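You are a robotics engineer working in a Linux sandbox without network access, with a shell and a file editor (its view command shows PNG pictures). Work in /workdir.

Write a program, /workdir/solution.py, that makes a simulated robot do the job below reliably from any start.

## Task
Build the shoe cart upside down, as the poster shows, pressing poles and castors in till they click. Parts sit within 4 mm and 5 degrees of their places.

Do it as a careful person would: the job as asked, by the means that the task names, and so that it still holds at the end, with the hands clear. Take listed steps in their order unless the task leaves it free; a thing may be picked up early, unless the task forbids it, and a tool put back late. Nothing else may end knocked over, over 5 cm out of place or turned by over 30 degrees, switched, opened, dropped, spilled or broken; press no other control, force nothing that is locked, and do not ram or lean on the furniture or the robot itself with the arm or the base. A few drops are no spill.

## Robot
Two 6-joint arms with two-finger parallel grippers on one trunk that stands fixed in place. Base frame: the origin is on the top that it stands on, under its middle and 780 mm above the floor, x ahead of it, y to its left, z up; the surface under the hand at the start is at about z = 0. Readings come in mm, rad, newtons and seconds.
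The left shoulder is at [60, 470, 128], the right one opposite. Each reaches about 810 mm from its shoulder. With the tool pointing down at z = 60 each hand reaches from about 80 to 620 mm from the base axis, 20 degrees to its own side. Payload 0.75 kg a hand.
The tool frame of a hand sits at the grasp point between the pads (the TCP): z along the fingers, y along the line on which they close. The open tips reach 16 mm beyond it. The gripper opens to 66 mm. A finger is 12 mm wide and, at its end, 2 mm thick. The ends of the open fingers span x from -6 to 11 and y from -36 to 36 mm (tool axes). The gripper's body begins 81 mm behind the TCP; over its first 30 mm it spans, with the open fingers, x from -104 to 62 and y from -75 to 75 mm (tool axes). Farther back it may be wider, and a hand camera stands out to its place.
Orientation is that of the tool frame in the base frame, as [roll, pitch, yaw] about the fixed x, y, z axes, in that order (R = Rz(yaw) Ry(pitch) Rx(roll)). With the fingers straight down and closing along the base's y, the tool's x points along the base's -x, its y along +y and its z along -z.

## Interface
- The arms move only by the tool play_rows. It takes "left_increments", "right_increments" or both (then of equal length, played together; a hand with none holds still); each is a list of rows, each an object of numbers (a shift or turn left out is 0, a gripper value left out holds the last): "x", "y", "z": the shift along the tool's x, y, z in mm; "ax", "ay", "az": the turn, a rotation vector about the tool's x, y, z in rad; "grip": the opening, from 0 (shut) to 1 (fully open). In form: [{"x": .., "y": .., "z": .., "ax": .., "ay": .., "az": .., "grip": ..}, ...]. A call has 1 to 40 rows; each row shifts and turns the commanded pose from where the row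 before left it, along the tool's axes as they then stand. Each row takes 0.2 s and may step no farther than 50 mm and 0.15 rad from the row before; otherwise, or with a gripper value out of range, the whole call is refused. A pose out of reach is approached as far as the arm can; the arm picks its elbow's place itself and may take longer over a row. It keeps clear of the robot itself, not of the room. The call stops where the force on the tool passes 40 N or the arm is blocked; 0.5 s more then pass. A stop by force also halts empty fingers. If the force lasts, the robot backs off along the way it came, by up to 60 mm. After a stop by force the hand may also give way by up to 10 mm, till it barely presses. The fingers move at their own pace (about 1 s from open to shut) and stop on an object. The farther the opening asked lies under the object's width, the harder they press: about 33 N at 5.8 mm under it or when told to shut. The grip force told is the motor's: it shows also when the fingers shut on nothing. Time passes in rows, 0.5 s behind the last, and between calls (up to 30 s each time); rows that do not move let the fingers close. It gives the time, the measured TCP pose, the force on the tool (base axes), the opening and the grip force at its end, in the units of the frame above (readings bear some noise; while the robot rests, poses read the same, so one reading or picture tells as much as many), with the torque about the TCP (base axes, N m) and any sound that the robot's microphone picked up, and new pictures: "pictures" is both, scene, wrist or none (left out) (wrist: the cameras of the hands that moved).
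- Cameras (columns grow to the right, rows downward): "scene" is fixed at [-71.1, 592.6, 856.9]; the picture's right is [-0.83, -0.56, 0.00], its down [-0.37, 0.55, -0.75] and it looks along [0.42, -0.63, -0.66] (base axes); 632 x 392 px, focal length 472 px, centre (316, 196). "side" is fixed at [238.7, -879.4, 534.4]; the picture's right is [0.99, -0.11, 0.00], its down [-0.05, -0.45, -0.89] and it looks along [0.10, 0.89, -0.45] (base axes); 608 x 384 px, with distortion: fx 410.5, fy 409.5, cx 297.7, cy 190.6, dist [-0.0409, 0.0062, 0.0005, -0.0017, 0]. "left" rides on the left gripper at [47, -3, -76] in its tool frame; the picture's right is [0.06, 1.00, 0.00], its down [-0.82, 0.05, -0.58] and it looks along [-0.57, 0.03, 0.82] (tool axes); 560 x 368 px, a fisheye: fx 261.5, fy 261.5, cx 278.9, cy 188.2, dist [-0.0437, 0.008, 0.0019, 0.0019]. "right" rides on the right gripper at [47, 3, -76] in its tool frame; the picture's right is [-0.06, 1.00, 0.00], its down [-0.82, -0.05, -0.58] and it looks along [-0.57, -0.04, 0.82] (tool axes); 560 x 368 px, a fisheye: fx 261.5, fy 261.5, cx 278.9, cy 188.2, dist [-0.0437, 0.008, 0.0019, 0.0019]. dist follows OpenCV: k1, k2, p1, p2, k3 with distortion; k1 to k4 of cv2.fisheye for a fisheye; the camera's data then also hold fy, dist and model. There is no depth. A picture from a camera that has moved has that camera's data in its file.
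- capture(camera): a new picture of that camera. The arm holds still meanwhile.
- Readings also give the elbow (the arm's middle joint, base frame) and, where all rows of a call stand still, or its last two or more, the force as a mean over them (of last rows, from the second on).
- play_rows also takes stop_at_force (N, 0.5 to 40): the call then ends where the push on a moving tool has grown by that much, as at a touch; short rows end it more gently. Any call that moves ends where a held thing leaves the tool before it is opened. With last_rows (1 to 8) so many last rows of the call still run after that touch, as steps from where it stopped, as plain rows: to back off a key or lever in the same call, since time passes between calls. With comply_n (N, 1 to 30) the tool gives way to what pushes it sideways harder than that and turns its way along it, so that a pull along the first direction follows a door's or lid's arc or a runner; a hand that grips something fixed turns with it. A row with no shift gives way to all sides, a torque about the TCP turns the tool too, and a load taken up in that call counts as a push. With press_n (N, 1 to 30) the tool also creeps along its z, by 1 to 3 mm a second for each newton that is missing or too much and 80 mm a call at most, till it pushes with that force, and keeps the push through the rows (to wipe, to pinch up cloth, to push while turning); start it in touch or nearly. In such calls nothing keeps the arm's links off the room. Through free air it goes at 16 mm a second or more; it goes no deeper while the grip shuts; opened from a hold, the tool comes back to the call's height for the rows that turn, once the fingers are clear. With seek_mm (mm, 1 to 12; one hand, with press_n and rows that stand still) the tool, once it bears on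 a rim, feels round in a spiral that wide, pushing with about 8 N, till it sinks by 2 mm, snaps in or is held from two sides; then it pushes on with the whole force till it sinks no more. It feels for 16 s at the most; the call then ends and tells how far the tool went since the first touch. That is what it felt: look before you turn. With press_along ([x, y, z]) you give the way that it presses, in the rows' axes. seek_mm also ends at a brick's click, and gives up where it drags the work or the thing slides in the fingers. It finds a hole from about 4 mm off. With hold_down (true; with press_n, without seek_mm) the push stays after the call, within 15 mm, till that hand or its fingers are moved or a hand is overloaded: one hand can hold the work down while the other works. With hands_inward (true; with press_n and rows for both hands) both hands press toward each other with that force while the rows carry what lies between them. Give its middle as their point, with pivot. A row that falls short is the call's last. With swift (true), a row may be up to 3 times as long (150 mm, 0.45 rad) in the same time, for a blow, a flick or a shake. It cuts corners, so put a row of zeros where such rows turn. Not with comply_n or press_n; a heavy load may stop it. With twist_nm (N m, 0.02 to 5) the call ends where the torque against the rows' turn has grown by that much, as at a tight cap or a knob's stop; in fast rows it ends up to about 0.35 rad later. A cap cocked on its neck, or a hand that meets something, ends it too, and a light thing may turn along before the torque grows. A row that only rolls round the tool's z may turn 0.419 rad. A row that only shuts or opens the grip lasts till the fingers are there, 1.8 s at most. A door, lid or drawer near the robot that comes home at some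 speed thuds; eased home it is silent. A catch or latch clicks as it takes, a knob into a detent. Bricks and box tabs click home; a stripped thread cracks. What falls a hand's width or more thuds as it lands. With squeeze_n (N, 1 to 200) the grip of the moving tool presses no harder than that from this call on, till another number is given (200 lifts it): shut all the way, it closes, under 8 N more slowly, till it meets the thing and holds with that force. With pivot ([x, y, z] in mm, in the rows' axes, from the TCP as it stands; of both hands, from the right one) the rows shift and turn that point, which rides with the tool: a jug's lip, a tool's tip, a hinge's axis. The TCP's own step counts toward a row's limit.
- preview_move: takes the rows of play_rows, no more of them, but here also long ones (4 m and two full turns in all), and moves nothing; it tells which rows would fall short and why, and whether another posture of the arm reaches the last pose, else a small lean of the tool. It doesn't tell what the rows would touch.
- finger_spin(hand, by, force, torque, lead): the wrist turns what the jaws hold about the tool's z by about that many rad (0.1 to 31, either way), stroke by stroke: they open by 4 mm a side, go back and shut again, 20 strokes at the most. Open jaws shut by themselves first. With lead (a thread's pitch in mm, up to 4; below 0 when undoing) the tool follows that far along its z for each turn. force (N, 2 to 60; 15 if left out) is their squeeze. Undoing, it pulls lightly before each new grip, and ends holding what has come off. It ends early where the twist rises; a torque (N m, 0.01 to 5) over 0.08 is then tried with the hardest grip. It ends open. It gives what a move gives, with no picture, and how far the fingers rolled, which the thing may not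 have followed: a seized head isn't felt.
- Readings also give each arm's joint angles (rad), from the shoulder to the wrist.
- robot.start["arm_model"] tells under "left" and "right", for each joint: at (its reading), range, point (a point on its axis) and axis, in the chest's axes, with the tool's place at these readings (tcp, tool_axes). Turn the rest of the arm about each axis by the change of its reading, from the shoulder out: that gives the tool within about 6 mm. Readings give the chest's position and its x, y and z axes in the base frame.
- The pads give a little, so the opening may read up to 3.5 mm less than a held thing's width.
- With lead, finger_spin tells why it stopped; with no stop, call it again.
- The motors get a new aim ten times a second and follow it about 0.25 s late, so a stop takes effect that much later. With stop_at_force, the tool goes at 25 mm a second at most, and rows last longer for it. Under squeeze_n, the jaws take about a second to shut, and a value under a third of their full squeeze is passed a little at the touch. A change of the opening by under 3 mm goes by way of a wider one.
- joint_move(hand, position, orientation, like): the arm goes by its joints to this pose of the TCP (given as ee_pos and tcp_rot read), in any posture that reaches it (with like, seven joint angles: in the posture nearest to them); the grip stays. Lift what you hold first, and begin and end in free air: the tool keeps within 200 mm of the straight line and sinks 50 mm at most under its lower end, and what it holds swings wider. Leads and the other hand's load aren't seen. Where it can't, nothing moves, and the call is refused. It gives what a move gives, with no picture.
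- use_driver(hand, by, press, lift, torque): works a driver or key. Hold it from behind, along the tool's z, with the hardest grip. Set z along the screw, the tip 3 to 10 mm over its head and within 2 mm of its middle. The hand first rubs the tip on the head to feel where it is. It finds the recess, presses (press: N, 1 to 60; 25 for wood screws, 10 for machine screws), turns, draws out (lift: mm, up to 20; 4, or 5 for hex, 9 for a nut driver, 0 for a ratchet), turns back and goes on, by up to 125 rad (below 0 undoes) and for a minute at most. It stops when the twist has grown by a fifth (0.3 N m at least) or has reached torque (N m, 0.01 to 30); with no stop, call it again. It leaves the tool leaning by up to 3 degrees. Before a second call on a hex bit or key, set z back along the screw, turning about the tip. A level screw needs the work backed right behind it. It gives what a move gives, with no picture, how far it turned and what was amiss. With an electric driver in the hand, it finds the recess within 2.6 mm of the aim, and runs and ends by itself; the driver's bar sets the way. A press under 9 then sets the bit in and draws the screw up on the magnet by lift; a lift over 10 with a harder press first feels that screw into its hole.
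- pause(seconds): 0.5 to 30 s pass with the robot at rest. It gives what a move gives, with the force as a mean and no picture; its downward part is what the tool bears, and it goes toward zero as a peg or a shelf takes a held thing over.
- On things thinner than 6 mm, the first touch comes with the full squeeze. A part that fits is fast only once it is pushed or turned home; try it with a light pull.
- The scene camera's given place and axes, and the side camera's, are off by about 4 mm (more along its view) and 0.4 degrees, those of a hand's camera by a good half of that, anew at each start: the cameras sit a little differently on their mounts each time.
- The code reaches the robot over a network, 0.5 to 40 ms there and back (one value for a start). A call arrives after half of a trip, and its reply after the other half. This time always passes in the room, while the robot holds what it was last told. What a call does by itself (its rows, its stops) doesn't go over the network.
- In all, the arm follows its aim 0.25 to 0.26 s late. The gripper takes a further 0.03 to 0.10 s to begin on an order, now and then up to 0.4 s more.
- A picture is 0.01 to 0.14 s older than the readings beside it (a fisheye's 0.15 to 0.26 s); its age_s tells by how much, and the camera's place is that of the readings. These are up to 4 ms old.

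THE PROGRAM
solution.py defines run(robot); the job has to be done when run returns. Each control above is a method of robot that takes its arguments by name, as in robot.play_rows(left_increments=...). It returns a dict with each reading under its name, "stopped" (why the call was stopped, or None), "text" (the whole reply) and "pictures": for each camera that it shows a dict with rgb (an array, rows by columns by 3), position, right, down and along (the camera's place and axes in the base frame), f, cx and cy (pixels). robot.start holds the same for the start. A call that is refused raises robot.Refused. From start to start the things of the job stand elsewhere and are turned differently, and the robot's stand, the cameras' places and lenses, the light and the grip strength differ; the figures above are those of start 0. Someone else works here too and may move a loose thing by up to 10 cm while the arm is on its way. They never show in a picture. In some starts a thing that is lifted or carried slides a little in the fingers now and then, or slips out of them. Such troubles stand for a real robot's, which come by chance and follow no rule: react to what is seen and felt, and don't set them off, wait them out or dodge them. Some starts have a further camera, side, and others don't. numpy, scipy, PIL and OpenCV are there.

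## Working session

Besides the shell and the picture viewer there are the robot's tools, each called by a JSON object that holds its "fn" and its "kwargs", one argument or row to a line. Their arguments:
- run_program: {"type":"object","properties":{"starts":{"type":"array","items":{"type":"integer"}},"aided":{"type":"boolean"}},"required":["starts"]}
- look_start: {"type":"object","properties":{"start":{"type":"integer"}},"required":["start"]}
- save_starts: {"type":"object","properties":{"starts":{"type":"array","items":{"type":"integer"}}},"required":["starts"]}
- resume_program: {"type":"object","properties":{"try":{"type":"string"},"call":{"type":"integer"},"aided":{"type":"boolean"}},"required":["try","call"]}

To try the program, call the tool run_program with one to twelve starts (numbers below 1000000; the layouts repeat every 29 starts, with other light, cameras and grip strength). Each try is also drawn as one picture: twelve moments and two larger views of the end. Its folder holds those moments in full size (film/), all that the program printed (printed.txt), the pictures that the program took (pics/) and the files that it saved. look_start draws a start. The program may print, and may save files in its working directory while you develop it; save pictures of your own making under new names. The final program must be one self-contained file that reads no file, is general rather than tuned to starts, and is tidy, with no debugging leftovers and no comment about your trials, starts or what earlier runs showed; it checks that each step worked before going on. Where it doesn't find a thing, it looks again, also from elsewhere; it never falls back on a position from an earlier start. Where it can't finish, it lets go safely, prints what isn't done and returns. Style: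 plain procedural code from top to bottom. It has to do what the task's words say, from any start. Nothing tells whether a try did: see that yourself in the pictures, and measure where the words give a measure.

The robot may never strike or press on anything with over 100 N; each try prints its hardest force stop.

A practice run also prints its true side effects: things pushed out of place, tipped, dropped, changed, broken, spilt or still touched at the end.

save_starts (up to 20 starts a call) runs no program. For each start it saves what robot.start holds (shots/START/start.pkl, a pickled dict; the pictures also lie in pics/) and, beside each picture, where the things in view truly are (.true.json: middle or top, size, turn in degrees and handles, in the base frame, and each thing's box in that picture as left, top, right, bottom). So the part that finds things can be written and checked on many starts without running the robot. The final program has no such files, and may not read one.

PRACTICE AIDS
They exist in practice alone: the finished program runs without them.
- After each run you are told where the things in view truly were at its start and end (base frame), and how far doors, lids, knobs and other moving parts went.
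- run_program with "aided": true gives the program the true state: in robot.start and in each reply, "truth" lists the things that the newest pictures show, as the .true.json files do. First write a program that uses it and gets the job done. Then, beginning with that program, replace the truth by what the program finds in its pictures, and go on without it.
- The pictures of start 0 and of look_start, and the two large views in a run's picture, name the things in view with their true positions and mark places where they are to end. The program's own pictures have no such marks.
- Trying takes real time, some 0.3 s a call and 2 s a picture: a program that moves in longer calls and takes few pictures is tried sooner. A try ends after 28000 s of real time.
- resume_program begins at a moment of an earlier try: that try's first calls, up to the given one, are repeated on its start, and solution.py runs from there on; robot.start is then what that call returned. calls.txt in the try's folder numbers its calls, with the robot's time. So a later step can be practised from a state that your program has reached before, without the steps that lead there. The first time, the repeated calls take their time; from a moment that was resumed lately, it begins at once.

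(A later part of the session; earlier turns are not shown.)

```bash
cd /workdir/src; wc -l *; cat 80_grips.py 82_pick.py
```

```text
   108 10_geometry.py
   159 20_shapes.py
   106 30_arm.py
   161 40_paths.py
   141 50_motion.py
   317 60_vision.py
   223 70_find.py
   110 75_calibrate.py
   112 78_survey.py
   169 80_grips.py
   188 82_pick.py
   204 84_fit.py
   216 86_shelf.py
   143 95_job.py
  2357 total
# ---------------------------------------------------------------- ways to hold a part

def grips(kind, centres, angles, depth, width, cost=0, firm=True):
    """Tool poses in a part's frame. A centre's y is the line of closing, its z the way of approach.

    The centre lies depth beyond the TCP. Only a firm grip serves to fit the part.
    """
    poses = [C @ ry(angle * DEG) @ rz(flip) @ shift(x=-3, z=-depth)
             for C, angle, flip in product(np.reshape(centres, (-1, 4, 4)), angles, (0, np.pi))]
    return [Record(pose=T, width=width, cost=cost, firm=firm) for T in poses
            if clearance(balls_at(SHAPES[kind], inv(T)), PALM.blocks) > 10]


def across(heights):
    return shift(z=heights) @ ry(90 * DEG)


def round_wheels(angles):
    return AXLE @ rz((np.array(angles) - 90) * DEG)


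# Across its round, a castor can roll between the pads; from its face, it may roll right out of them.
ROUND, STEM = round_wheels(steps(-60, 15, 15)), rz(steps(0, 330, 30) * DEG) @ across(2.5)
GRIPS = {
    "pole": (grips("pole", across(140), (-40, -20, 0, 20, 40), 4, 15)
             + grips("pole", across([105, 175]), (-40, -20, 0, 20, 40), 4, 15, .6)
             + grips("pole", across(140), (-20, 0, 20), 11, 15, 1.2)),
    "sleeve": (grips("sleeve", across(17), (0, 20, 40, 60), 10, 22)
               + grips("sleeve", across(26), (-30, -15, 0, 15, 25, 35, 45, 60), 9, 22, .2)
               + grips("sleeve", across(26), (75, 90), 6, 22, .2)
               + grips("sleeve", shift(z=17) @ rx(90 * DEG), (0,), 9, 34, 2, False)),
    "castor": (grips("castor", shift(3, 0, 46), steps(40, 200, 20), 3, 35)
               + grips("castor", shift(11.7, 0, 46), steps(-150, 30, 20), 5, 35, 1.5, False)
               + grips("castor", shift(11.7, 0, 46), steps(0, 340, 20), 15, 35, 2, False)
               + grips("castor", shift(11.7, 0, 46), steps(80, 220, 20), 23, 35, 3.5, False)
               + grips("castor", ROUND, (-120, -105, -90, -75, -60, 60, 75, 90, 105, 120), 5, 43, .6, False)
               + grips("castor", ROUND, (-140, -40, 40, 140), 5, 43, 2.5, False)
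               + grips("castor", ROUND, (-160, -20, 0, 20, 160, 180), 2, 43, 6, False)
               + grips("castor", STEM, (0, -25, -50), 10, 7, .8, False)
               + grips("castor", STEM, (-15, -30), 14, 7, 3, False))}
SPINS, END_OVER_END = rz(steps(0, 345, 15) * DEG), shift(z=34) @ rx(np.pi)
# The turns that leave a part as it was, and those that it may be fitted with.
ALIKE = {"pole": SPINS, "sleeve": np.vstack([SPINS, SPINS @ END_OVER_END]), "castor": SPINS[:1]}
FITTING = {**ALIKE, "castor": SPINS}
# How each may be set down on the table, the steadiest way first.
RESTING = {"pole": [ry(90 * DEG)], "sleeve": [np.eye(4), ry(90 * DEG)],
           "castor": [ry(52 * DEG), rx(90 * DEG), rx(-90 * DEG)]}
# How high in the cart each part's lower end sits, and how far it slides to get there.
SEAT = {"pole": 8, "blue shelf": 268, "sleeve": 302, "castor": 321}
ENTRY = {"pole": 26, "blue shelf": 48, "sleeve": 14, "castor": 15}
HOPELESS = 40  # a cost above that of any way that is possible
SPARE = 16  # by how much the fingers open wider than the part


def column(records, name):
    return np.array([vars(record)[name] for record in records])


def present_grip(part):
    return Record(pose=inv(part.pose), width=part.grip.width, cost=0, firm=part.grip.firm)


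def seat_of(kind, corner):
    return S.white.pose @ shift(*SOCKETS[corner], SEAT[kind])


def tightness(room):
    """The cost of having so little room. The models are roomy, so a slight overlap is a last resort."""
    return np.where(room > -5, 2.5 * np.clip(1 - room / 8, 0, None) ** 2 + 3 * np.clip(-1 - room, 0, None), np.inf)


def way_costs(hand, kind, some_grips, stations, blocks, wider=0):
    """By grip and turn, the cost of passing through tool poses given by station, grip and turn."""
    q, possible = posture(hand, np.array(stations))
    possible = possible.all(0) & (sweep(q, q[0]).max(0) < 300)
    costs, widths = np.full(possible.shape, np.inf), column(some_grips, "width")[:, None] + wider
    holds = inv(column(some_grips, "pose"))
    for width in np.unique(widths[possible.any(1)]):
        i, j = np.nonzero(possible & (widths == width))
        if len(i):
            wide, narrow = (arm_clearance(hand, q[:, i, j], min(width + spare, 66), blocks).min(0)
                            for spare in (SPARE, SPARE / 2))
            own = tightness(forearm_clearance(hand, q[:, i, j], kind, holds[i]).min(0) - 10)
            costs[i, j] = strain(q[:, i, j]).max(0) + np.minimum(tightness(wide), tightness(narrow) + 1) + own
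    return costs + column(some_grips, "cost")[:, None]


def picking_ways(hand, part, more_blocks=(), slants=(0,)):
    """The costs of picking a part up, by grip and turn; the turns, and how much wider the fingers
    must open for each. Where no grip fits, they come at a slant and turn the part as they shut."""
    middle, slants = at(middle_of(part)), np.repeat(slants, len(ALIKE[part.kind])) * DEG
    alike = np.resize(ALIKE[part.kind], (len(slants), 4, 4))
    turns, wider = inv(part.pose) @ middle @ rz(slants) @ inv(middle) @ part.pose @ alike, (40 * abs(slants)).round()
    T = part.pose @ turns @ column(GRIPS[part.kind], "pose")[:, None]
    costs = way_costs(hand, part.kind, GRIPS[part.kind], [T, backed(T, 25), backed(T, 60), raised(T, 45)],
                      [*obstacles(but=part), *more_blocks], wider)
    if costs.min() > 5 and part.kind == "castor" and not slants.any():
        return picking_ways(hand, part, more_blocks, (0, -13, 13, -26, 26))
    return Record(costs=costs + .5 * (1 + T[..., 2, 2]) + wider / 4, turns=turns, wider=wider)


def fitting_costs(hand, kind, some_grips, corner):
    """Grips are the better the more plainly the hand's own camera sees the part meet its seat."""
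    seat, holds = seat_of(kind, corner), column(some_grips, "pose")
    T = seat @ FITTING[kind] @ holds[:, None]
    costs = way_costs(hand, kind, some_grips, [T, backed(T, 45), raised(T, ENTRY[kind] + 30)], obstacles())
    cameras, widths = holds @ S.mount[hand], column(some_grips, "width")
    dip = np.arcsin(unit(cameras[:, :3, 3])[:, 2]) / DEG
    mouth, seen = apply(inv(cameras), grid((-6, 6), (-6, 6), (0, -10, -22))), 0 * dip
    for width in np.unique(widths):
        seen[widths == width] = share_in_view(hand, width, mouth[widths == width])
    usable = column(some_grips, "firm") & (seen > .6)
    return costs + np.where(usable, 6 * (1 - seen) + ((dip - 38) / 40) ** 2, np.inf)[:, None]


def taking_costs(kind, held):
    """By grip and turn, how tightly the other hand's fingers pass those that hold the part."""
    T = inv(held.pose) @ ALIKE[kind] @ column(GRIPS[kind], "pose")[:, None]
    costs, widths = np.full(T.shape[:2], np.inf), column(GRIPS[kind], "width")
    for width in np.unique(widths):
        some = (T[..., 2, 2] < .05) & (widths == width)[:, None]
        if some.any():
            room = np.min([clearance(balls_at(finger_shape(width + mine), backed(T[some], back)),
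                                     finger_shape(held.width + its).blocks, 14)
                           for mine, back, its in ((0, 0, 0), (0, 0, SPARE), (SPARE, 0, 0), (SPARE, 15, 0))], 0)
            costs[some] = np.where(room > 4.5, ((14 - room) / 6) ** 2 + 1.5 * (1 + T[some][:, 2, 2]) ** 2, np.inf)
    return costs + column(GRIPS[kind], "cost")[:, None] + 2.5


@lru_cache(None)
def taking_table(kind):
    return np.array([taking_costs(kind, held).min(1) for held in GRIPS[kind]])


def finishing_costs(kind, corner):
    """By hand and grip, the cost of getting a held part fitted, with up to three hand-overs."""
    costs = {hand: fitting_costs(hand, kind, GRIPS[kind], corner).min(1) for hand in OTHER}
    for _ in range(3):
        costs = {hand: np.minimum(costs[hand], (taking_table(kind) + costs[OTHER[hand]]).min(1))
                 for hand in OTHER}
    return costs


def cheapest_pick(part, ways, onward):
    """The best way to pick a part up and go on with it: its cost, hand and grip, and the hand's aim."""
    hand = min(OTHER, key=lambda hand: (ways[hand].costs + onward[hand][:, None]).min())
    costs = ways[hand].costs + onward[hand][:, None]
    i, j = np.unravel_index(costs.argmin(), costs.shape)
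    grip = GRIPS[part.kind][i]
    aim = Record(pose=ways[hand].turns[j] @ grip.pose, width=grip.width + ways[hand].wider[j])
    return min(costs.min(), HOPELESS), hand, grip, aim


def best_pick(parts, onwards):
    """The part, hand, grip and aim for the first corner that leave good parts for the other corners.
    For each corner, onwards gives the costs of going on with each grip."""
    table = []
    for part in parts:
        ways = {hand: picking_ways(hand, part) for hand in OTHER}
        for way in ways.values():
            way.costs += part.misses * (1 + 2 * S.random.random(way.costs.shape))
        table.append([cheapest_pick(part, ways, onward) for onward in onwards])
    orders = [order for order in permutations(range(len(parts))) if order and table[order[0]][0][0] < HOPELESS]
    if not orders:
        raise Trouble("no part is found that can be picked up")
    first = min(orders, key=lambda order: sum(table[k][n][0] for n, k in enumerate(order)))[0]
    return parts[first], *table[first][0][1:]


# ---------------------------------------------------------------- picking up and handing over

def own_view(hand):
    """A new view whose camera counts as being just where its arm says."""
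    return held_still(take(hand)[0])


def registered(view, item):
    """The view with its camera moved so that the thing, where it is known to be, suits the picture."""
    found = search([held_still(view)], item)
    return with_pose(view, item.pose @ inv(found.poses[0]) @ view.pose), found.scores[0]


def in_fingers(part, slack=1):
    """A held part, which may have slid or turned between the pads."""
    return thing([part], tool(part.on), slack * np.array([3, .7, 3, .015, .07, .015]))


def check_hold(hand):
    """Make sure that the hand still holds its part; else that is lost, somewhere below."""
    part = S.held[hand]
    if opening(hand) < max(part.grip.width - 5, 3):
        lose(part)
        raise Trouble(f"the {part.kind} slipped out of the {hand} hand")


def set_free(part, pose):
    """Note that the part is in no hand any more, and where it is now."""
    S.held = {hand: None if held is part else held for hand, held in S.held.items()}
    part.on, part.pose = "table", pose


def lose(part):
    """Note that the part has to be looked for, beginning where it last was."""
    S.last_seen[part.kind] = middle_of(part)
    set_free(part, place_of(part))
    if part is not S.blue:
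        forget(part)


def look_in_hand(part):
    """See how the part sits between the fingers."""
    hand, view = part.on, own_view(part.on)
    check_hold(hand)
    found = search([view], in_fingers(part))
    if found.scores[0] < .5:
        found = max(found, search([view], in_fingers(part, 3), seeds=6), key=lambda f: f.scores[0])
    part.pose = inv(tool(hand)) @ found.places[0]


def grasp(hand, part, grip):
    """Shut the fingers and make sure that they hold the part as they should."""
    try:
        set_fingers(hand, 0)
    except Trouble:
        glide(hand, backed(tool(hand), 2), 7)
        set_fingers(hand, 0)
    if abs(opening(hand) - grip.width) > 3.8:
        set_fingers(hand, grip.width + SPARE)
        withdraw(hand)
        raise Trouble(f"the {hand} hand did not get hold of the {part.kind}")
    S.held[hand], part.on, part.pose, part.grip = part, hand, inv(grip.pose), grip


def withdraw(hand, length=45):
    glide(hand, backed(tool(hand), length), 12)


def open_for(hand, T, width, blocks):
    """Open the fingers for a part of that width, less wide where things stand close."""
    q = reach(hand, np.array([T, backed(T, 25)]))
    wide, narrow = (arm_clearance(hand, q, min(width + spare, 66), blocks).min() for spare in (SPARE, SPARE / 2))
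    set_fingers(hand, width + (SPARE if wide > min(narrow - 1, 3) else SPARE / 2))


def approach(hand, grip, locate):
    """Bring the open fingers round a part, led by looks that tell its pose as this arm sees it.
    Gives how far they have stayed short."""
    for back in (40, 32, 32):
        goal = locate() @ grip.pose
        off = norm(apply(inv(tool(hand)), [goal[:3, 3]])[0, :2])
        if back < 40 and off < 3.5:
            break
        settle(hand, backed(goal, back), goal[:3, 2], [(0, 0, 0)], 1.5)
    glide(hand, [goal, goal, goal], 7)
    return (inv(tool(hand)) @ goal)[2, 3]


def pick(part, hand, grip, aim):
    def locate():
        found = search([own_view(hand)], loose(part, part.pose, 6, .06))
        if found.scores[0] < .45:
            lose(part)
            raise Trouble(f"the {part.kind} is not where it was")
        part.pose = found.places[0]
        return part.pose

    part.misses += 1
    rest(OTHER[hand])
    open_for(hand, part.pose @ aim.pose, aim.width, obstacles(but=part))
    travel(hand, reach(hand, backed(part.pose @ aim.pose, 60)))
    if approach(hand, aim, locate) > 2:
        glide(hand, raised(tool(hand), 1), 7)  # the tips must not press on the table as they shut
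    part.inspected = False
    grasp(hand, part, grip)
    glide(hand, raised(tool(hand), 45), 8)
    look_in_hand(part)


def meeting(part, grip):
    """Postures for the giver and, a little short of the part, the taker; or None."""
    giver, taker, n = part.on, OTHER[part.on], 8000
    T = frame(Rotation.random(n, S.random).as_matrix(), S.random.uniform((150, -220, 130), (480, 280, 520), (n, 3)))
    G = T @ part.pose @ grip.pose
    given, possible = posture(giver, np.array([T, backed(T, 45)]))
    taken, also = posture(taker, np.array([G, backed(G, 65)]))
    some = np.flatnonzero(possible.all(0) & also.all(0) & (sweep(*given) < 200) & (sweep(*taken) < 250))
    costs = 2 * (strain(given).max(0) + strain(taken).max(0)) + sweep(given[0], S.q[giver]) / 900 + T[:, 2, 3] / 250
    blocks = obstacles(but=part)
    some = some[(arm_clearance(giver, given[:, some], opening(giver), blocks, part, True).min(0) > 25)
                & (arm_clearance(taker, taken[:, some], 66, blocks, None, True).min(0) > 25)]
    for k in some[costs[some].argsort()][:60]:
        bulk = blocks_of(arm_bodies(giver, given[0, k])[:2] + [(PALM, T[k])])
        if arm_clearance(taker, taken[:, k], grip.width + SPARE, bulk).min() > 10:
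            return given[0, k], taken[1, k]
    return None


def hand_over(part, costs):
    """Pass the part to the other hand, by the cheapest grip for which the two can meet."""
    giver, taker, kind = part.on, OTHER[part.on], part.kind
    for i, j in np.c_[np.unravel_index(costs.argsort(None)[:12], costs.shape)]:
        grip = Record(**{**vars(GRIPS[kind][i]), "pose": ALIKE[kind][j] @ GRIPS[kind][i].pose})
        postures = costs[i, j] < np.inf and meeting(part, grip)
        if postures:
            break
    else:
        raise Trouble(f"no way to hand the {kind} over")

    def locate():
        view, item = take(taker)[0], loose(part, place_of(part), 7, .04)
        found = fit([registered(view, item)[0]], [loose(part, place_of(part), .2, .002)])
        if found.scores[0] < .4:
            raise Trouble(f"the {taker} hand does not see the {kind}")
        return view.pose @ inv(found.cameras[0]) @ found.places[0]

    rest(taker)
    set_fingers(taker, grip.width + SPARE)
    travel(giver, postures[0])
    look_in_hand(part)
    travel(taker, postures[1])
    width = part.grip.width
    approach(taker, grip, locate)
    grasp(taker, part, grip)
    S.held[giver] = None
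    relax(giver)
    set_fingers(giver, width + SPARE)
    withdraw(giver)
    look_in_hand(part)


def put_down(part):
    """Set a held small part on a free place of the table, clear of the cart and the shelf's way."""
    hand, kind, n = part.on, part.kind, 40000
    way, lean = S.random.integers(len(RESTING[kind]), size=n), S.random.random(n) ** 2 * 80 * DEG
    poses = (at(S.random.uniform((110, -380, 0), (560, 400, 0), (n, 3))) @ rz(S.random.uniform(0, 7, n)) @ rx(lean)
             @ rz(S.random.uniform(0, 7, n)) @ np.array(RESTING[kind])[way] @ S.random.choice(ALIKE[kind], n))
    balls = balls_at(SHAPES[kind], poses)
    poses = raised(poses, 2 - (balls[..., 2] - balls[..., 3]).min(1))
    T = poses @ inv(part.pose)
    q, possible = posture(hand, np.array([T, raised(T, 70), backed(T, 45)]))
    some = np.flatnonzero(possible.all(0) & (T[:, 2, 2] < -.3) & (sweep(q, q[0]).max(0) < 300))
    blocks = obstacles(hand) + (built_cart() if kind in DRUMS else [])
    needed = [moved(S.white.pose, block((-205, 205), (-140, 600 if S.blue.on == "table" else 140), (0, 99)))]
    free = clearance(balls_at(SHAPES[kind], poses[some]), blocks[1:] + needed, 60)
    costs = 8 * lean[some] + way[some] + strain(q[0, some]) + (60 - free) / 12 + HOPELESS * (free < 20)
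    some, costs = some[costs.argsort()[:1500]], np.sort(costs)[:1500]
    costs += tightness(arm_clearance(hand, q[:, some], opening(hand) + SPARE, blocks).min(0) - 3)
    if costs.min(initial=HOPELESS) >= HOPELESS:
        raise Trouble(f"no place to lay the {kind} down")
    best = some[costs.argmin()]
    travel(hand, q[1, best])
    glide(hand, T[best], 8)
    set_fingers(hand, part.grip.width + SPARE)
    lose(part)
    withdraw(hand)
```

```bash
cd /workdir/src; cat 84_fit.py 95_job.py
```

```text
# ---------------------------------------------------------------- fitting a part to the cart

CLICKING = ("pole", "castor")
PUSH = {"pole": 26, "blue shelf": 8, "sleeve": 6, "castor": 18}  # N, the most that is used
HOVER = 8  # how far over the rim a part is lined up


def cart_about(pivot, slack, turn):
    return thing([S.white] + [p for p in S.parts if p.on == "cart"], pivot, np.repeat([slack, turn], 3))


def narrowed(view, point, radius):
    """The view with no more than what lies round the point."""
    local = apply(inv(view.pose), [point])[0]
    rows, columns = np.indices(view.usable.shape)
    x, y = project(view.lens, local)
    near = np.hypot(columns - x, rows - y) < radius * view.lens["f"] / norm(local)
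    return Record(**{**vars(view), "usable": view.usable * near, "spread": view.spread / 4})


def places_in(view, item, point, radius):
    """The likeliest shifts of a thing across a view, judged round its point, each with its merit."""
    axes = np.linalg.svd([point - view.pose[:3, 3]])[2][1:]
    shifts, result = grid(*[steps(-24, 24, 1.2)] * 2) @ axes, []
    doubts = (norm(shifts, axis=1) / 70) ** 2
    merits = agreement([narrowed(view, point, radius)], item, at(shifts), 1.2) - doubts
    for _ in range(4):
        k = merits.argmax()
        merits[norm(shifts - shifts[k], axis=1) < 4] = -np.inf
        found = judged([narrowed(view, point + shifts[k], radius)],
                       with_pose(item, at(shifts[k]) @ item.pose), (3, 2, 2))
        result.append((found.poses[0, :3, 3] - point, found.merit - doubts[k]))
    return result


def offset_between(views, ends, rims):
    """Where an end lies from a rim, given where each view shows them; and how far the views disagree."""
    rays = unit(ends - column(views, "pose")[:, :3, 3])
    across = np.eye(3) - rays[:, None] * rays[..., None]
    seen = np.einsum("nij,nj->ni", across, ends - rims)
    offset = np.linalg.solve(across.sum(0) + 1e-6 * np.eye(3), seen.sum(0))
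    return offset, norm(across @ offset - seen)


def sight(part, corner, own, side):
    """Measure a held part, and give its seat in the same arm's frame.

    Its own hand's view and one from the side each tell how the part's end and the seat's rim
    lie to each other across that view, which no error of the camera's place spoils.
    """
    hand, views = part.on, [held_still(own), held_still(side)]
    check_hold(hand)
    part.pose = inv(tool(hand)) @ search(views[:1], in_fingers(part)).places[0]
    seat = seat_of(part.kind, corner)
    end, rim = place_of(part)[:3, 3], (seat @ shift(z=ENTRY[part.kind]))[:3, 3]
    held, cart = thing([part], place_of(part), np.repeat([2, .01], 3)), cart_about(at(rim), 2, .005)
    choices = []
    for picks in product(places_in(views[1], held, end, 60), *[places_in(v, cart, rim, 32) for v in views]):
        shifts = np.array([np.zeros(3)] + [move for move, _ in picks]).reshape(2, 2, 3)
        offset, doubt = offset_between(views, end + shifts[0], rim + shifts[1])
        choices.append((sum(merit for _, merit in picks) - (doubt / 8) ** 2, shifts[0, 1], offset))
    _, side_error, offset = max(choices, key=lambda choice: choice[0])
    side, cart = with_pose(side, at(-side_error) @ side.pose), with_pose(cart, at(end - offset))
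    views[1] = held_still(side)
    fits = [fit([narrowed(view, end - offset / 2, 22 + norm(offset) / 2)], [held, cart], (3, 2, 2))
            for view in views]
    offset, doubt = offset_between(views, *column(fits, "poses")[..., :3, 3].transpose(1, 0, 2))
    if column(fits, "scores").mean(0).min() < .25 or doubt > 4:
        S.last_seen["white shelf"] = middle_of(S.white)
        raise Trouble(f"the {part.kind} or its seat is not seen")
    part.pose = inv(tool(hand)) @ fit([views[0], side], [in_fingers(part, .7)], (4, 3, 2, 2)).places[0]
    return at(place_of(part)[:3, 3] - offset - rim) @ seat


def home_for(part, seat):
    """The tool pose at which the held part would sit on the seat, turned as little as may be."""
    R = inv(seat) @ place_of(part)
    spin = np.arctan2(R[1, 0] - R[0, 1], R[0, 0] + R[1, 1])
    return seat @ rz(np.pi * round(spin / np.pi) if part is S.blue else spin) @ inv(part.pose)


def height_over(seat, part):
    return (inv(seat) @ place_of(part))[2, 3]


def poise(part, seat):
    """Bring the part just over its seat's rim. Gives the ways in which the joints are to go on."""
    ends = np.c_[SOCKETS, np.zeros(4)] if part is S.blue else [(0, 0, 0)]
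    hover = raised(home_for(part, seat), ENTRY[part.kind] + HOVER)
    return settle(part.on, hover, -seat[:3, 2], apply(part.pose, ends), *((1.5, 9) if part is S.blue else (.9,)))


def push_toward(hand, T, way, force):
    """Command the tool to T, and so far beyond that it pushes with the force if it is held there."""
    q = reach(hand, T)
    drive(hand, [q + lead(hand, q, way) + S.trim[hand] + bend_under(hand, q, force)] * 2, 4)


def press(part, seat, way):
    """Lead the part down onto its seat, pushing harder as it is held up, though only lightly
    while it is still on the rim. Gives how far it has stayed over the seat."""
    hand, entry, clicks, down = part.on, ENTRY[part.kind], S.clicks, -seat[:3, 2]
    give = down @ jacobian(hand, S.q[hand]).T @ bend_under(hand, S.q[hand], down)  # mm / N
    home, push, height = home_for(part, seat), 0, height_over(seat, part)
    for _ in range(30):
        inside = height < entry - 4
        step = np.clip(5 * give, 2.5, 9 if inside and height > 7 else 4)
        push_toward(hand, at(-down * (min(height, entry + 1) - step)) @ home, way, push * down)
        last, height = height, height_over(seat, part)
        push += 4 * (last - height < 1)
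        limit = PUSH[part.kind] if inside else min(PUSH[part.kind], 8)
        if S.clicks > clicks or push > limit or height < (-6 if part.kind in CLICKING else 1):
            break
    relax(hand)
    return height


def bring_home(part, measure, is_home):
    """Line the part up by measures of its seat and press it home, as often as it takes. Gives the seat."""
    hand, entry, clicks = part.on, ENTRY[part.kind], S.clicks
    for aside in ((0, 0), (0, 0), (1.2, 0), (-.8, 1), (-.8, -1), (0, 0)):
        for k in range(4):
            seat = measure()
            off = norm((inv(seat) @ place_of(part))[:2, 3])
            way = poise(part, seat @ shift(*aside))
            if k and off < 4.5:
                break
        try:
            height = press(part, seat @ shift(*aside), way)
        except Trouble as trouble:
            print(trouble)
            height = height_over(seat, part)
        if S.clicks > clicks if part.kind in CLICKING else is_home(height):
            return seat
        check_hold(hand)
        glide(hand, raised(tool(hand), entry + HOVER + 2 - height), 6)
    raise Trouble(f"the {part.kind} does not go home")


def let_go(part, pose):
    """Release a part that now has that pose in the cart."""
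    hand = part.on
    set_fingers(hand, part.grip.width + SPARE)
    part.on, part.pose, S.held[hand] = "cart", pose, None
    withdraw(hand)


def swept(part, home):
    """The bodies that an arm and its part will pass through on the way home and back."""
    postures = reach(part.on, np.array([home, backed(home, 45), raised(home, ENTRY[part.kind])]))
    return [b for q in postures for b in arm_bodies(part.on, q)] + [(SHAPES[part.kind], home @ part.pose)]


def follow_cart(corner, seat):
    """Move the cart's model part of the way to where that corner has been found."""
    arm, error = np.r_[SOCKETS[corner], 0], (inv(S.white.pose) @ seat)[:2, 3] - SOCKETS[corner]
    turned = np.cross(arm, np.r_[error, 0])[2] / (arm @ arm)
    S.white.pose = S.white.pose @ shift(*.3 * error) @ rz(.25 * turned)


def is_seen(part, view):
    """Whether the view shows the part where it is taken to be."""
    view = registered(view, cart_about(at(middle_of(part)), 7, .01))[0]
    return judged([held_still(view)], loose(part, place_of(part), 1.5, .02), (3, 2, 2)).merit > .4


def insert(part, corner):
    """Fit the held part at its corner while the other hand watches, and let go of it."""
    hand, kind, watcher = part.on, part.kind, OTHER[part.on]
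    turned = FITTING[kind][fitting_costs(hand, kind, [present_grip(part)], corner).argmin()]
    home = seat_of(kind, corner) @ turned @ inv(part.pose)
    if turned[2, 2] < 0:
        part.pose = part.pose @ END_OVER_END
    rest(watcher)
    travel(hand, reach(hand, raised(home, ENTRY[kind] + 28)))
    point, eye = (seat_of(kind, corner) @ shift(z=ENTRY[kind] + 8))[:3, 3], (tool(hand) @ S.mount[hand])[:3, 3]
    views = (look_at(watcher, point, distance, (8, 55), [eye], avoid=swept(part, home)) for distance in (130, 200, 300))
    fresh = [next((view for view in views if view), None)]
    if not fresh[0]:
        raise Trouble(f"the {kind}'s seat cannot be watched")

    def measure():
        return sight(part, corner, *(take(hand) + [fresh.pop()] if fresh else take(hand, watcher)))

    seat = bring_home(part, measure, lambda height: height < 7)
    part.corner = corner
    let_go(part, shift(*SOCKETS[corner], SEAT[kind]) @ inv(seat) @ home_for(part, seat) @ part.pose)
    follow_cart(corner, seat)
    if kind not in CLICKING and not is_seen(part, take(watcher)[0]):
        lose(part)
        raise Trouble(f"the {kind} has not stayed on its pole")


def deliver(part, corner, onward):
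    """Hand the part over till a hand holds it so that it can fit it, then fit it."""
    for _ in range(5):
        held = present_grip(part)
        passing = taking_costs(part.kind, held) + onward[OTHER[part.on]][:, None]
        if fitting_costs(part.on, part.kind, [held], corner).min() < passing.min():
            return insert(part, corner)
        hand_over(part, passing)
    raise Trouble(f"found no grip to fit the {part.kind} with")


# ---------------------------------------------------------------- the job

def begin(robot):
    S.robot, S.reply, S.cameras = robot, robot.start, list(robot.start["pictures"])
    S.random, S.clicks, S.margin = np.random.default_rng(0), 0, 30
    S.clutter_height = 85  # till the parts are found, they may stand anywhere
    S.parts, S.white_tint, S.command, S.trim, S.mount = [], {}, {}, {}, {}
    S.lenses, S.last_seen = robot.start["pictures"], {}
    S.q = {hand: read_joints(hand) for hand in OTHER}
    S.errors = {hand: 0 * ERROR_SPREAD for hand in OTHER}
    S.held = {hand: None for hand in OTHER}
    for hand in OTHER:
        read = frame(Rotation.from_euler("xyz", S.reply[hand + "_tcp_rot"]).as_matrix(),
                     S.reply[hand + "_ee_pos"])
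        S.mount[hand] = inv(read) @ camera_pose(S.reply["pictures"][hand])
        measure_mount(hand)
    for hand in OTHER:
        take_up(hand)
    S.white, S.blue = (new_part(kind, shift(z=-500)) for kind in ("white shelf", "blue shelf"))
    view = make_view("scene", robot.start["pictures"]["scene"])
    guess_white(view)
    note_room([view], 0, 20)


def recover():
    """After a trouble, note what has slipped out of the hands, and lift them clear."""
    call("pause", seconds=1)
    for hand in OTHER:
        try:
            if S.held[hand]:
                check_hold(hand)
        except Trouble as trouble:
            print(trouble)


def persist(attempts, step, *arguments):
    """Try a step till it works."""
    for _ in range(attempts):
        try:
            return step(*arguments)
        except Trouble as trouble:
            print("trying again:", trouble)
            recover()
    raise Trouble(f"{step.__name__} did not work in {attempts} attempts")


def find_parts(kind):
    """Make sure that the parts of a kind that are still to be fitted are known well enough to pick."""
    for _ in range(3):
        if len(of_kind(kind)) < 4:
            survey([kind], S.last_seen.pop(kind, None))
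        for part in [p for p in of_kind(kind, "table") if kind == "castor" and not p.inspected]:
            found = inspect(part)
            if found:
                part.pose, part.inspected = found.places[0], True
            else:
                lose(part)
        if kind not in S.last_seen:
            break


def empty_hands():
    for part in list(filter(None, S.held.values())):
        set_shelf_down() if part is S.blue else put_down(part)


def make_room(kind):
    """Lay parts elsewhere that the cart would put out of reach, even if it creeps a little."""
    cart = built_cart() + [moved(shift(x=10), one) for one in built_cart()]

    def ease(part, more_blocks=()):
        return min(picking_ways(hand, part, more_blocks).costs.min() for hand in OTHER)

    for _ in range(4):
        empty_hands()
        find_parts(kind)
        awkward = [p for p in of_kind(kind) if ease(p, cart) > 5 and ease(p, cart) > ease(p) + 2.5]
        if not awkward:
            return
        pick(*best_pick(awkward, [{hand: np.zeros(len(GRIPS[kind])) for hand in OTHER}] * len(awkward)))
    empty_hands()


def open_corners(kind):
    """The far corners come first, as parts at the near ones would be in the way."""
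    return [corner for corner in range(4) if corner not in [p.corner for p in of_kind(kind, "cart")]]


def fit_next(kind):
    """Fit a part of that kind at the first of the corners that are still open."""
    if S.last_seen.pop("white shelf", None) is not None:
        find_again(S.white)
    part, corners = S.held["left"] or S.held["right"], open_corners(kind)
    if part:
        part.misses += 1
        if part.misses % 3 == 0 or part.kind != kind:
            empty_hands()
            part = None
    onwards = [finishing_costs(kind, corner) for corner in corners]
    if part:
        look_in_hand(part)
    else:
        find_parts(kind)
        part, *way = best_pick(of_kind(kind, "table"), onwards)
        pick(part, *way)
    deliver(part, corners[0], onwards[0])


def missing():
    """The kinds of part that are not all on the cart yet, in the poster's order."""
    return [kind for kind in SEAT if (S.blue.on != "cart" if kind == "blue shelf" else open_corners(kind))]


def build_on():
    kind = missing()[0]
    fit_blue_shelf() if kind == "blue shelf" else fit_next(kind)


def prepare():
    find_shelves()
    calibrate()
    survey(("pole", "castor", "sleeve"))
    S.clutter_height = 45


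def run(robot):
    begin(robot)
    try:
        prepare()
        persist(3, uncover_white)
        for kind in DRUMS:
            persist(5, make_room, kind)
        for _ in range(20):
            if missing():
                persist(9, build_on)
    except Trouble as trouble:
        print("giving up:", trouble)
    for step, *arguments in ([empty_hands], [rest, "left"], [rest, "right"]):
        try:
            persist(2, step, *arguments)
        except Trouble as trouble:
            print(trouble)
    print("not fitted yet: " + ", ".join(missing()) if missing() else "the cart is built")
```

```bash
cd /workdir/src; cat 50_motion.py; cat 20_shapes.py
```

```text
# ---------------------------------------------------------------- moving the arms

def read_joints(hand):
    return np.delete(np.array(S.reply[hand + "_joint angles"], float), 2)


def opening(hand):
    return S.reply[hand + "_finger_gap"]


def call(control, **arguments):
    """Use a control of the robot, and keep track of the joints within their backlash."""
    try:
        reply = getattr(S.robot, control)(**arguments)
    except S.robot.Refused as refusal:
        raise Trouble(f"{control} was refused: {refusal}")
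    S.reply = {**S.reply, **reply}
    S.clicks += "snap" in reply["text"] or "click" in reply["text"]
    for hand in OTHER:
        q = read_joints(hand)
        S.q[hand] = np.clip(S.q[hand], q - BACKLASH, q + BACKLASH)
    return reply


def take_up(hand):
    """Command the joints to where they are, so that the commanded posture is known."""
    q = read_joints(hand)
    S.command[hand], S.trim[hand] = q + lead(hand, q, 0), np.zeros(6)
    T = read_pose(hand, S.command[hand])
    call("joint_move", hand=hand, position=T[:3, 3].tolist(),
         orientation=Rotation.from_matrix(T[:3, :3]).as_euler("xyz").tolist(),
         like=np.insert(S.command[hand], 2, 0).tolist())


def play(hand, rows):
    """Play rows. After a stop the commanded posture is not known, so it is set anew."""
    for first in range(0, len(rows), 40):
        reply = call("play_rows", **{hand + "_increments": rows[first:first + 40]})
        if reply["stopped"]:
            take_up(hand)
            raise Trouble(f"the {hand} arm stopped: {reply['stopped']}")


def drive(hand, commands, pace):
    """Lead the command through the given postures, by about pace mm a row."""
    way = [S.command[hand]]
    for q in commands:
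        probe = read_pose(hand, np.linspace(way[-1], q, 9))
        moves = 8 * untwist(inv(probe[:-1]) @ probe[1:])
        count = max(norm(moves[:, :3], axis=1).max() / pace, np.abs(q - way[-1]).max() / .16,
                    norm(moves[:, 3:], axis=1).max() / min(.13, pace / 200))
        way += list(np.linspace(way[-1], q, int(count) + 2)[1:])
    poses = read_pose(hand, np.array(way))
    play(hand, [dict(zip(("x", "y", "z", "ax", "ay", "az"), row))
                for row in untwist(inv(poses[:-1]) @ poses[1:]).tolist()])
    S.command[hand] = way[-1]


def follow(hand, path, pace):
    """Take the joints through the postures, leading them by what weight and friction take."""
    way = np.vstack([S.q[hand], path])
    signs = np.clip(np.diff(way, axis=0) / .002, -1, 1)
    drive(hand, [q + lead(hand, q, sign) + S.trim[hand] for q, sign in zip(path, signs)], pace)
    last_run = np.zeros(6)
    for q in way:
        last_run = np.where(np.abs(way[-1] - q) > .012, np.sign(way[-1] - q), last_run)
    turned = (last_run != 0) & (last_run * (way[-1] - way[0]) < .012)
    S.q[hand] = np.where(turned, read_joints(hand) - last_run * BACKLASH, S.q[hand])


def within_limits(q):
    """Whether the joints can go there at a pinch."""
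    return np.all((q > LOW - .09) & (q < HIGH + .07))


def reach(hand, T):
    q = posture(hand, T)[0]
    if not within_limits(q):
        raise Trouble(f"out of the {hand} arm's reach")
    return q


def travel(hand, goal):
    """Go to a posture, round all that is in the way."""
    if sweep(S.q[hand], goal) > 8:
        path = route(hand, goal, S.margin) or route(hand, goal, S.margin / 2)
        if not path:
            raise Trouble(f"no way for the {hand} arm")
        S.trim[hand] = np.zeros(6)
        follow(hand, path, 30 if S.held[hand] else 42)


def straight_way(start, poses, pace):
    """Poses about pace apart on the straight ways from the start through the given ones."""
    way = [start]
    for T in np.reshape(poses, (-1, 4, 4)):
        count = int(norm(untwist(inv(way[-1]) @ T) * [1, 1, 1, 150, 150, 150]) / pace) + 1
        way += list(between(way[-1], T, np.arange(1, count + 1) / count))
    return np.array(way[1:])


def glide(hand, poses, pace):
    """Go straight to a tool pose, or through several."""
    way = reach(hand, straight_way(tool(hand), poses, pace))
    if np.abs(np.diff(np.vstack([S.q[hand], way]), axis=0)).max() > 1:
        raise Trouble(f"the {hand} wrist cannot turn that way")
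    follow(hand, way, 1.5 * pace)


def settle(hand, T, onward, points, tolerance, pace=15):
    """Bring points that ride on the tool just to where they are with the tool at T. As the joints
    stick, all take a short run in the way in which they are to go on. Gives these ways."""
    q, beyond = reach(hand, np.array([T, at(4 * onward) @ T]))
    way, across = np.where(beyond > q, 1, -1), np.eye(3) - .7 * np.outer(onward, onward)
    runs = ((2 * q - beyond - way * 1.5 / JOINT_SCALE, -way), (q, way))
    for k in range(4):
        back, there = (goal + lead(hand, q, sign) + S.trim[hand] for goal, sign in runs)
        drive(hand, [back] * 2 + [there] * 4, pace)
        S.q[hand] = read_joints(hand) - way * BACKLASH
        misses = (apply(tool(hand), points) - apply(T, points)) @ across
        if norm(misses, axis=1).max() < tolerance * (1 + k / 4):
            break
        S.trim[hand] = np.clip(S.trim[hand] + .85 * (q - S.q[hand]), -.03, .03)
    return way


def relax(hand):
    """Command the arm to where it is, so that it neither pushes nor pulls."""
    drive(hand, [S.q[hand] + lead(hand, S.q[hand], 0) + S.trim[hand]], 8)


def set_fingers(hand, gap):
    play(hand, [{"grip": float(np.clip(gap / 66, 0, 1))}])


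def rest(hand):
    travel(hand, REST)
    if not S.held[hand] and opening(hand) < 60:
        set_fingers(hand, 66)


# ---------------------------------------------------------------- shapes

def block(x, y, z, corner=0):
    """A box over the given ranges, its upright edges rounded: its middle, half sizes, radius."""
    low, high = np.array([x, y, z], float).T
    return at((low + high) / 2), (high - low) / 2 - [corner, corner, 0], corner


def rod(radius, z, x=0, y=0):
    return block((x - radius, x + radius), (y - radius, y + radius), z, radius)


def moved(T, one):
    return (T @ one[0],) + one[1:]


def ring(radius, z, x=0, y=0, angles=steps(0, 345, 15) * DEG):
    return np.c_[x + radius * np.cos(angles), y + radius * np.sin(angles), np.full(len(angles), z)]


def hull(*points, creased=True):
    """A convex solid: its face planes, and its edges as two ends and two face normals each."""
    points = np.vstack(points)
    convex = ConvexHull(points)
    face, k = np.nonzero(convex.neighbors > np.arange(len(convex.neighbors))[:, None])
    normals = convex.equations[:, :3]
    edges = np.stack([points[convex.simplices[face, (k + 1) % 3]],
                      points[convex.simplices[face, (k + 2) % 3]],
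                      normals[face], normals[convex.neighbors[face, k]]], 1)
    bend = (edges[:, 2] * edges[:, 3]).sum(1)
    middle = points.mean(0)
    return Record(points=points, planes=np.unique(convex.equations.round(5), axis=0),
                  edges=edges[bend < .9999], crease=creased & (bend[bend < .9999] < .6),
                  middle=middle, radius=norm(points - middle, axis=1).max())


def block_hull(one, creased=True):
    T, half, corner = one
    rims = [ring(corner, z, x, y) for x, y, z in grid(*zip(-half, half))]
    return hull(apply(T, np.unique(np.vstack(rims), axis=0)), creased=creased)


def block_balls(one):
    """Balls (x, y, z, radius) that fill a block."""
    T, half, corner = one
    half = half + [corner, corner, 0]
    radius = half.min()
    counts = np.ceil(2 * (half - radius) / max(1.4 * radius, 9)).astype(int) + 1
    centres = grid(*[np.linspace(-a, a, n) for a, n in zip(half - radius, counts)])
    return np.c_[apply(T, centres), np.full(len(centres), radius)]


def loop(points, normal):
    """A closed line drawn on a face."""
    return np.stack([points, np.roll(points, -1, 0), np.broadcast_to(normal, points.shape)], 1)


def shape(blocks, solids=None, lines=(), step=3, colour=None):
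    """Blocks and balls serve to keep clear of a thing, the rest to recognise it."""
    solids = [block_hull(b) for b in blocks] if solids is None else solids
    for one, other in permutations(solids, 2):
        outside = (one.edges[:, :2].mean(1) @ other.planes[:, :3].T + other.planes[:, 3]).max(1) > -.1
        one.edges, one.crease = one.edges[outside], one.crease[outside]
    return Record(blocks=blocks, balls=np.vstack([block_balls(b) for b in blocks]), solids=solids,
                  lines=np.vstack([np.zeros((0, 3, 3)), *lines]), step=step, colour=colour)


def shelf_shape(bore, colour, grooves=()):
    slab = block_hull(block((-180, 180), (-115, 115), (0, 24.2), 13), False)
    bosses = [rod(13.4, (24.2, SHELF_TOP), x, y) for x, y in SOCKETS]
    solids = [slab] + [block_hull(b) for b in bosses]
    for solid in solids:  # a top must not hide the lines that lie just below it
        solid.planes[solid.planes[:, 2] > .9, 3] += 4 if solid is slab else 1.5
    lines = [loop(ring(bore, 33, x, y)[::-1], (0, 0, 1)) for x, y in SOCKETS]
    lines += [loop(grid((-148, 148), (y - half, y + half), [DECK])[[0, 1, 3, 2]], (0, 0, 1))
              for y, half in grooves]
    return shape([block((-180, 180), (-115, 115), (0, DECK), 13)] + bosses, solids, lines, 5, colour)


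def pole_shape():
    tube, tip = rod(8, (0, 260)), rod(5.5, (260, 308))
    point = hull(ring(5.5, 260), ring(5.5, 302), ring(3.5, 308))
    return shape([tube, tip], [block_hull(tube), point], step=4, colour=GREY)


def sleeve_shape():
    bores = [loop(ring(6, 0), (0, 0, -1)), loop(ring(6, 34), (0, 0, 1))]
    return shape([rod(11, (0, 34))], lines=bores, step=2.5, colour=BLACK)


def castor_shape():
    wheels, stem = moved(AXLE, rod(20, (-17.1, 17.1))), rod(3.9, (0, 15))
    arcs = [apply(AXLE, ring(22.4, z, angles=np.linspace(82, 276, 19) * DEG)) for z in (-16.8, 16.8)]
    hood, neck = hull(*arcs, creased=False), hull(ring(10.2, 15), ring(7.8, 38.4))
    lip = [(arcs[0][0], arcs[1][0], (.14, 0, .99))]
    return shape([moved(AXLE, rod(21.5, (-17.5, 17.5))), rod(10.2, (15, 36)), stem],
                 [block_hull(wheels), hood, neck, block_hull(stem)], [lip], 2.5, CREAM)


def rack_shape():
    """The board with the poles' cradles and the castors' bar, about the middle of the poles."""
    board, bar = block((-175, 167), (-80, 190), (-28, -20)), block((-165, 165), (145, 173), (-20, 0))
    cradles = [block((x - 6, x + 6), (-74, 74), (-20, -3)) for x in (-112, 67)]
    return shape([board, bar] + cradles, [block_hull(board), block_hull(bar)], step=6, colour=WOOD)


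@lru_cache(None)
def finger_shape(gap):
    """Both fingers in the tool frame, at an opening of so many whole mm."""
    pieces = [((-3, 9.5), (0, 4), (9, 17)), ((-6, 12.5), (0, 8), (-2, 9)),
              ((-10, 16), (0, 13), (-18, -2)), ((-15, 21), (0, 21), (-38, -18)),
              ((-19, 26), (4, 30), (-81, -38))]
    blade = np.array([(8.4, 0, 17), (-1.5, 0, 17), (8.4, 1.5, 17), (-1.5, 1.5, 17), (21, 6, -38),
                      (21, 21, -38), (-19, 6.5, -57), (-19, 22, -57), (10, 6, -60)])
    knuckle = np.vstack([ring(12, y, 14, -48)[:, [0, 2, 1]] for y in (7.5, 30)])
    root = grid((-19, 23), (7, 28), (-57, -75))
    blocks = [block(x, sorted(side * (np.array(y) + gap / 2)), z)
              for side in (1, -1) for x, y, z in pieces]
    solids = [hull((points + [0, gap / 2, 0]) * [1, side, 1], creased=False)
              for points in (blade, knuckle, root) for side in (1, -1)]
    return shape(blocks, solids)


# A part's frame has z up as the part is fitted, and its origin at the part's lower end.
SOCKETS = np.array([(166.2, 101.3), (166.2, -101.3), (-166.2, 101.3), (-166.2, -101.3)])
DECK, SHELF_TOP = 20.5, 34
AXLE = shift(11.7, 0, 46.2) @ rx(90 * DEG)  # the frame of a castor's wheels, z along the axle
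# Colours: brightness, redness and greenness against the white shelf (as logarithms), and their spread.
WHITE = (-.1, .02, 0), (.4, .13, .05)
BLUE = (-.2, -.35, .02), (.45, .17, .06)
GREY = (-.5, .01, 0), (.28, .12, .04)
BLACK = (-1.65, .01, -.015), (.6, .18, .06)
CREAM = (-.3, .18, .047), (.45, .11, .03)
WOOD = (-.68, .49, .03), (.6, .2, .06)
DARKEST = -1.9
SHAPES = {"white shelf": shelf_shape(8.3, WHITE), "blue shelf": shelf_shape(6.4, BLUE),
          "pole": pole_shape(), "sleeve": sleeve_shape(), "castor": castor_shape(),
          "rack": rack_shape()}
GROOVED = shelf_shape(6.4, BLUE, ((-99.7, .6), (-40, 1), (40, 1)))  # the blue shelf from near by
# The cylinder by which a small part is first recognised, and where it is in the part.
DRUMS = {"sleeve": (shape([rod(11, (-17, 17))], step=2.5, colour=BLACK), shift(z=17)),
         "castor": (shape([rod(21.4, (-17, 17))], step=3.5, colour=CREAM), AXLE)}

PALM = shape([block((-25, 25), (-76, 76), (-117, -81)), block((28, 64), (-12, 12), (-102, -76)),
              block((-42, 20), (-22, 22), (-152, -117)), block((-122, -40), (-22, 22), (-152, -98)),
              rod(42, (-240, -150))])
FOREARM = shape([rod(34, (0, 270)), rod(45, (-40, 110))])
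UPPER_ARM = shape([rod(48, (190, 330))])
ARM_BASE = shape([rod(105, (-128, -105)), rod(70, (-105, 45))])
MAST = shape([rod(55, (0, 105)), moved(shift(10, 0, 85) @ ry(-19 * DEG), rod(25, (0, 700)))])

# The room, about the wall's foot abreast of the white shelf: the wall, the lamp over the table,
# the corner in which the tall things stand, and the low clutter on either side.
TABLE = block((-300, 900), (-1200, 1200), (-100, 0))
FURNITURE = [block((0, 200), (-1200, 1200), (0, 1200)), block((-180, 0), (-205, 595), (600, 1200)),
             block((-178, 0), (405, 1200), (0, 280))]
SIDE_CLUTTER = [block((-590, 0), (-1200, -425), (0, 50)), block((-590, 0), (455, 1200), (0, 50))]
```

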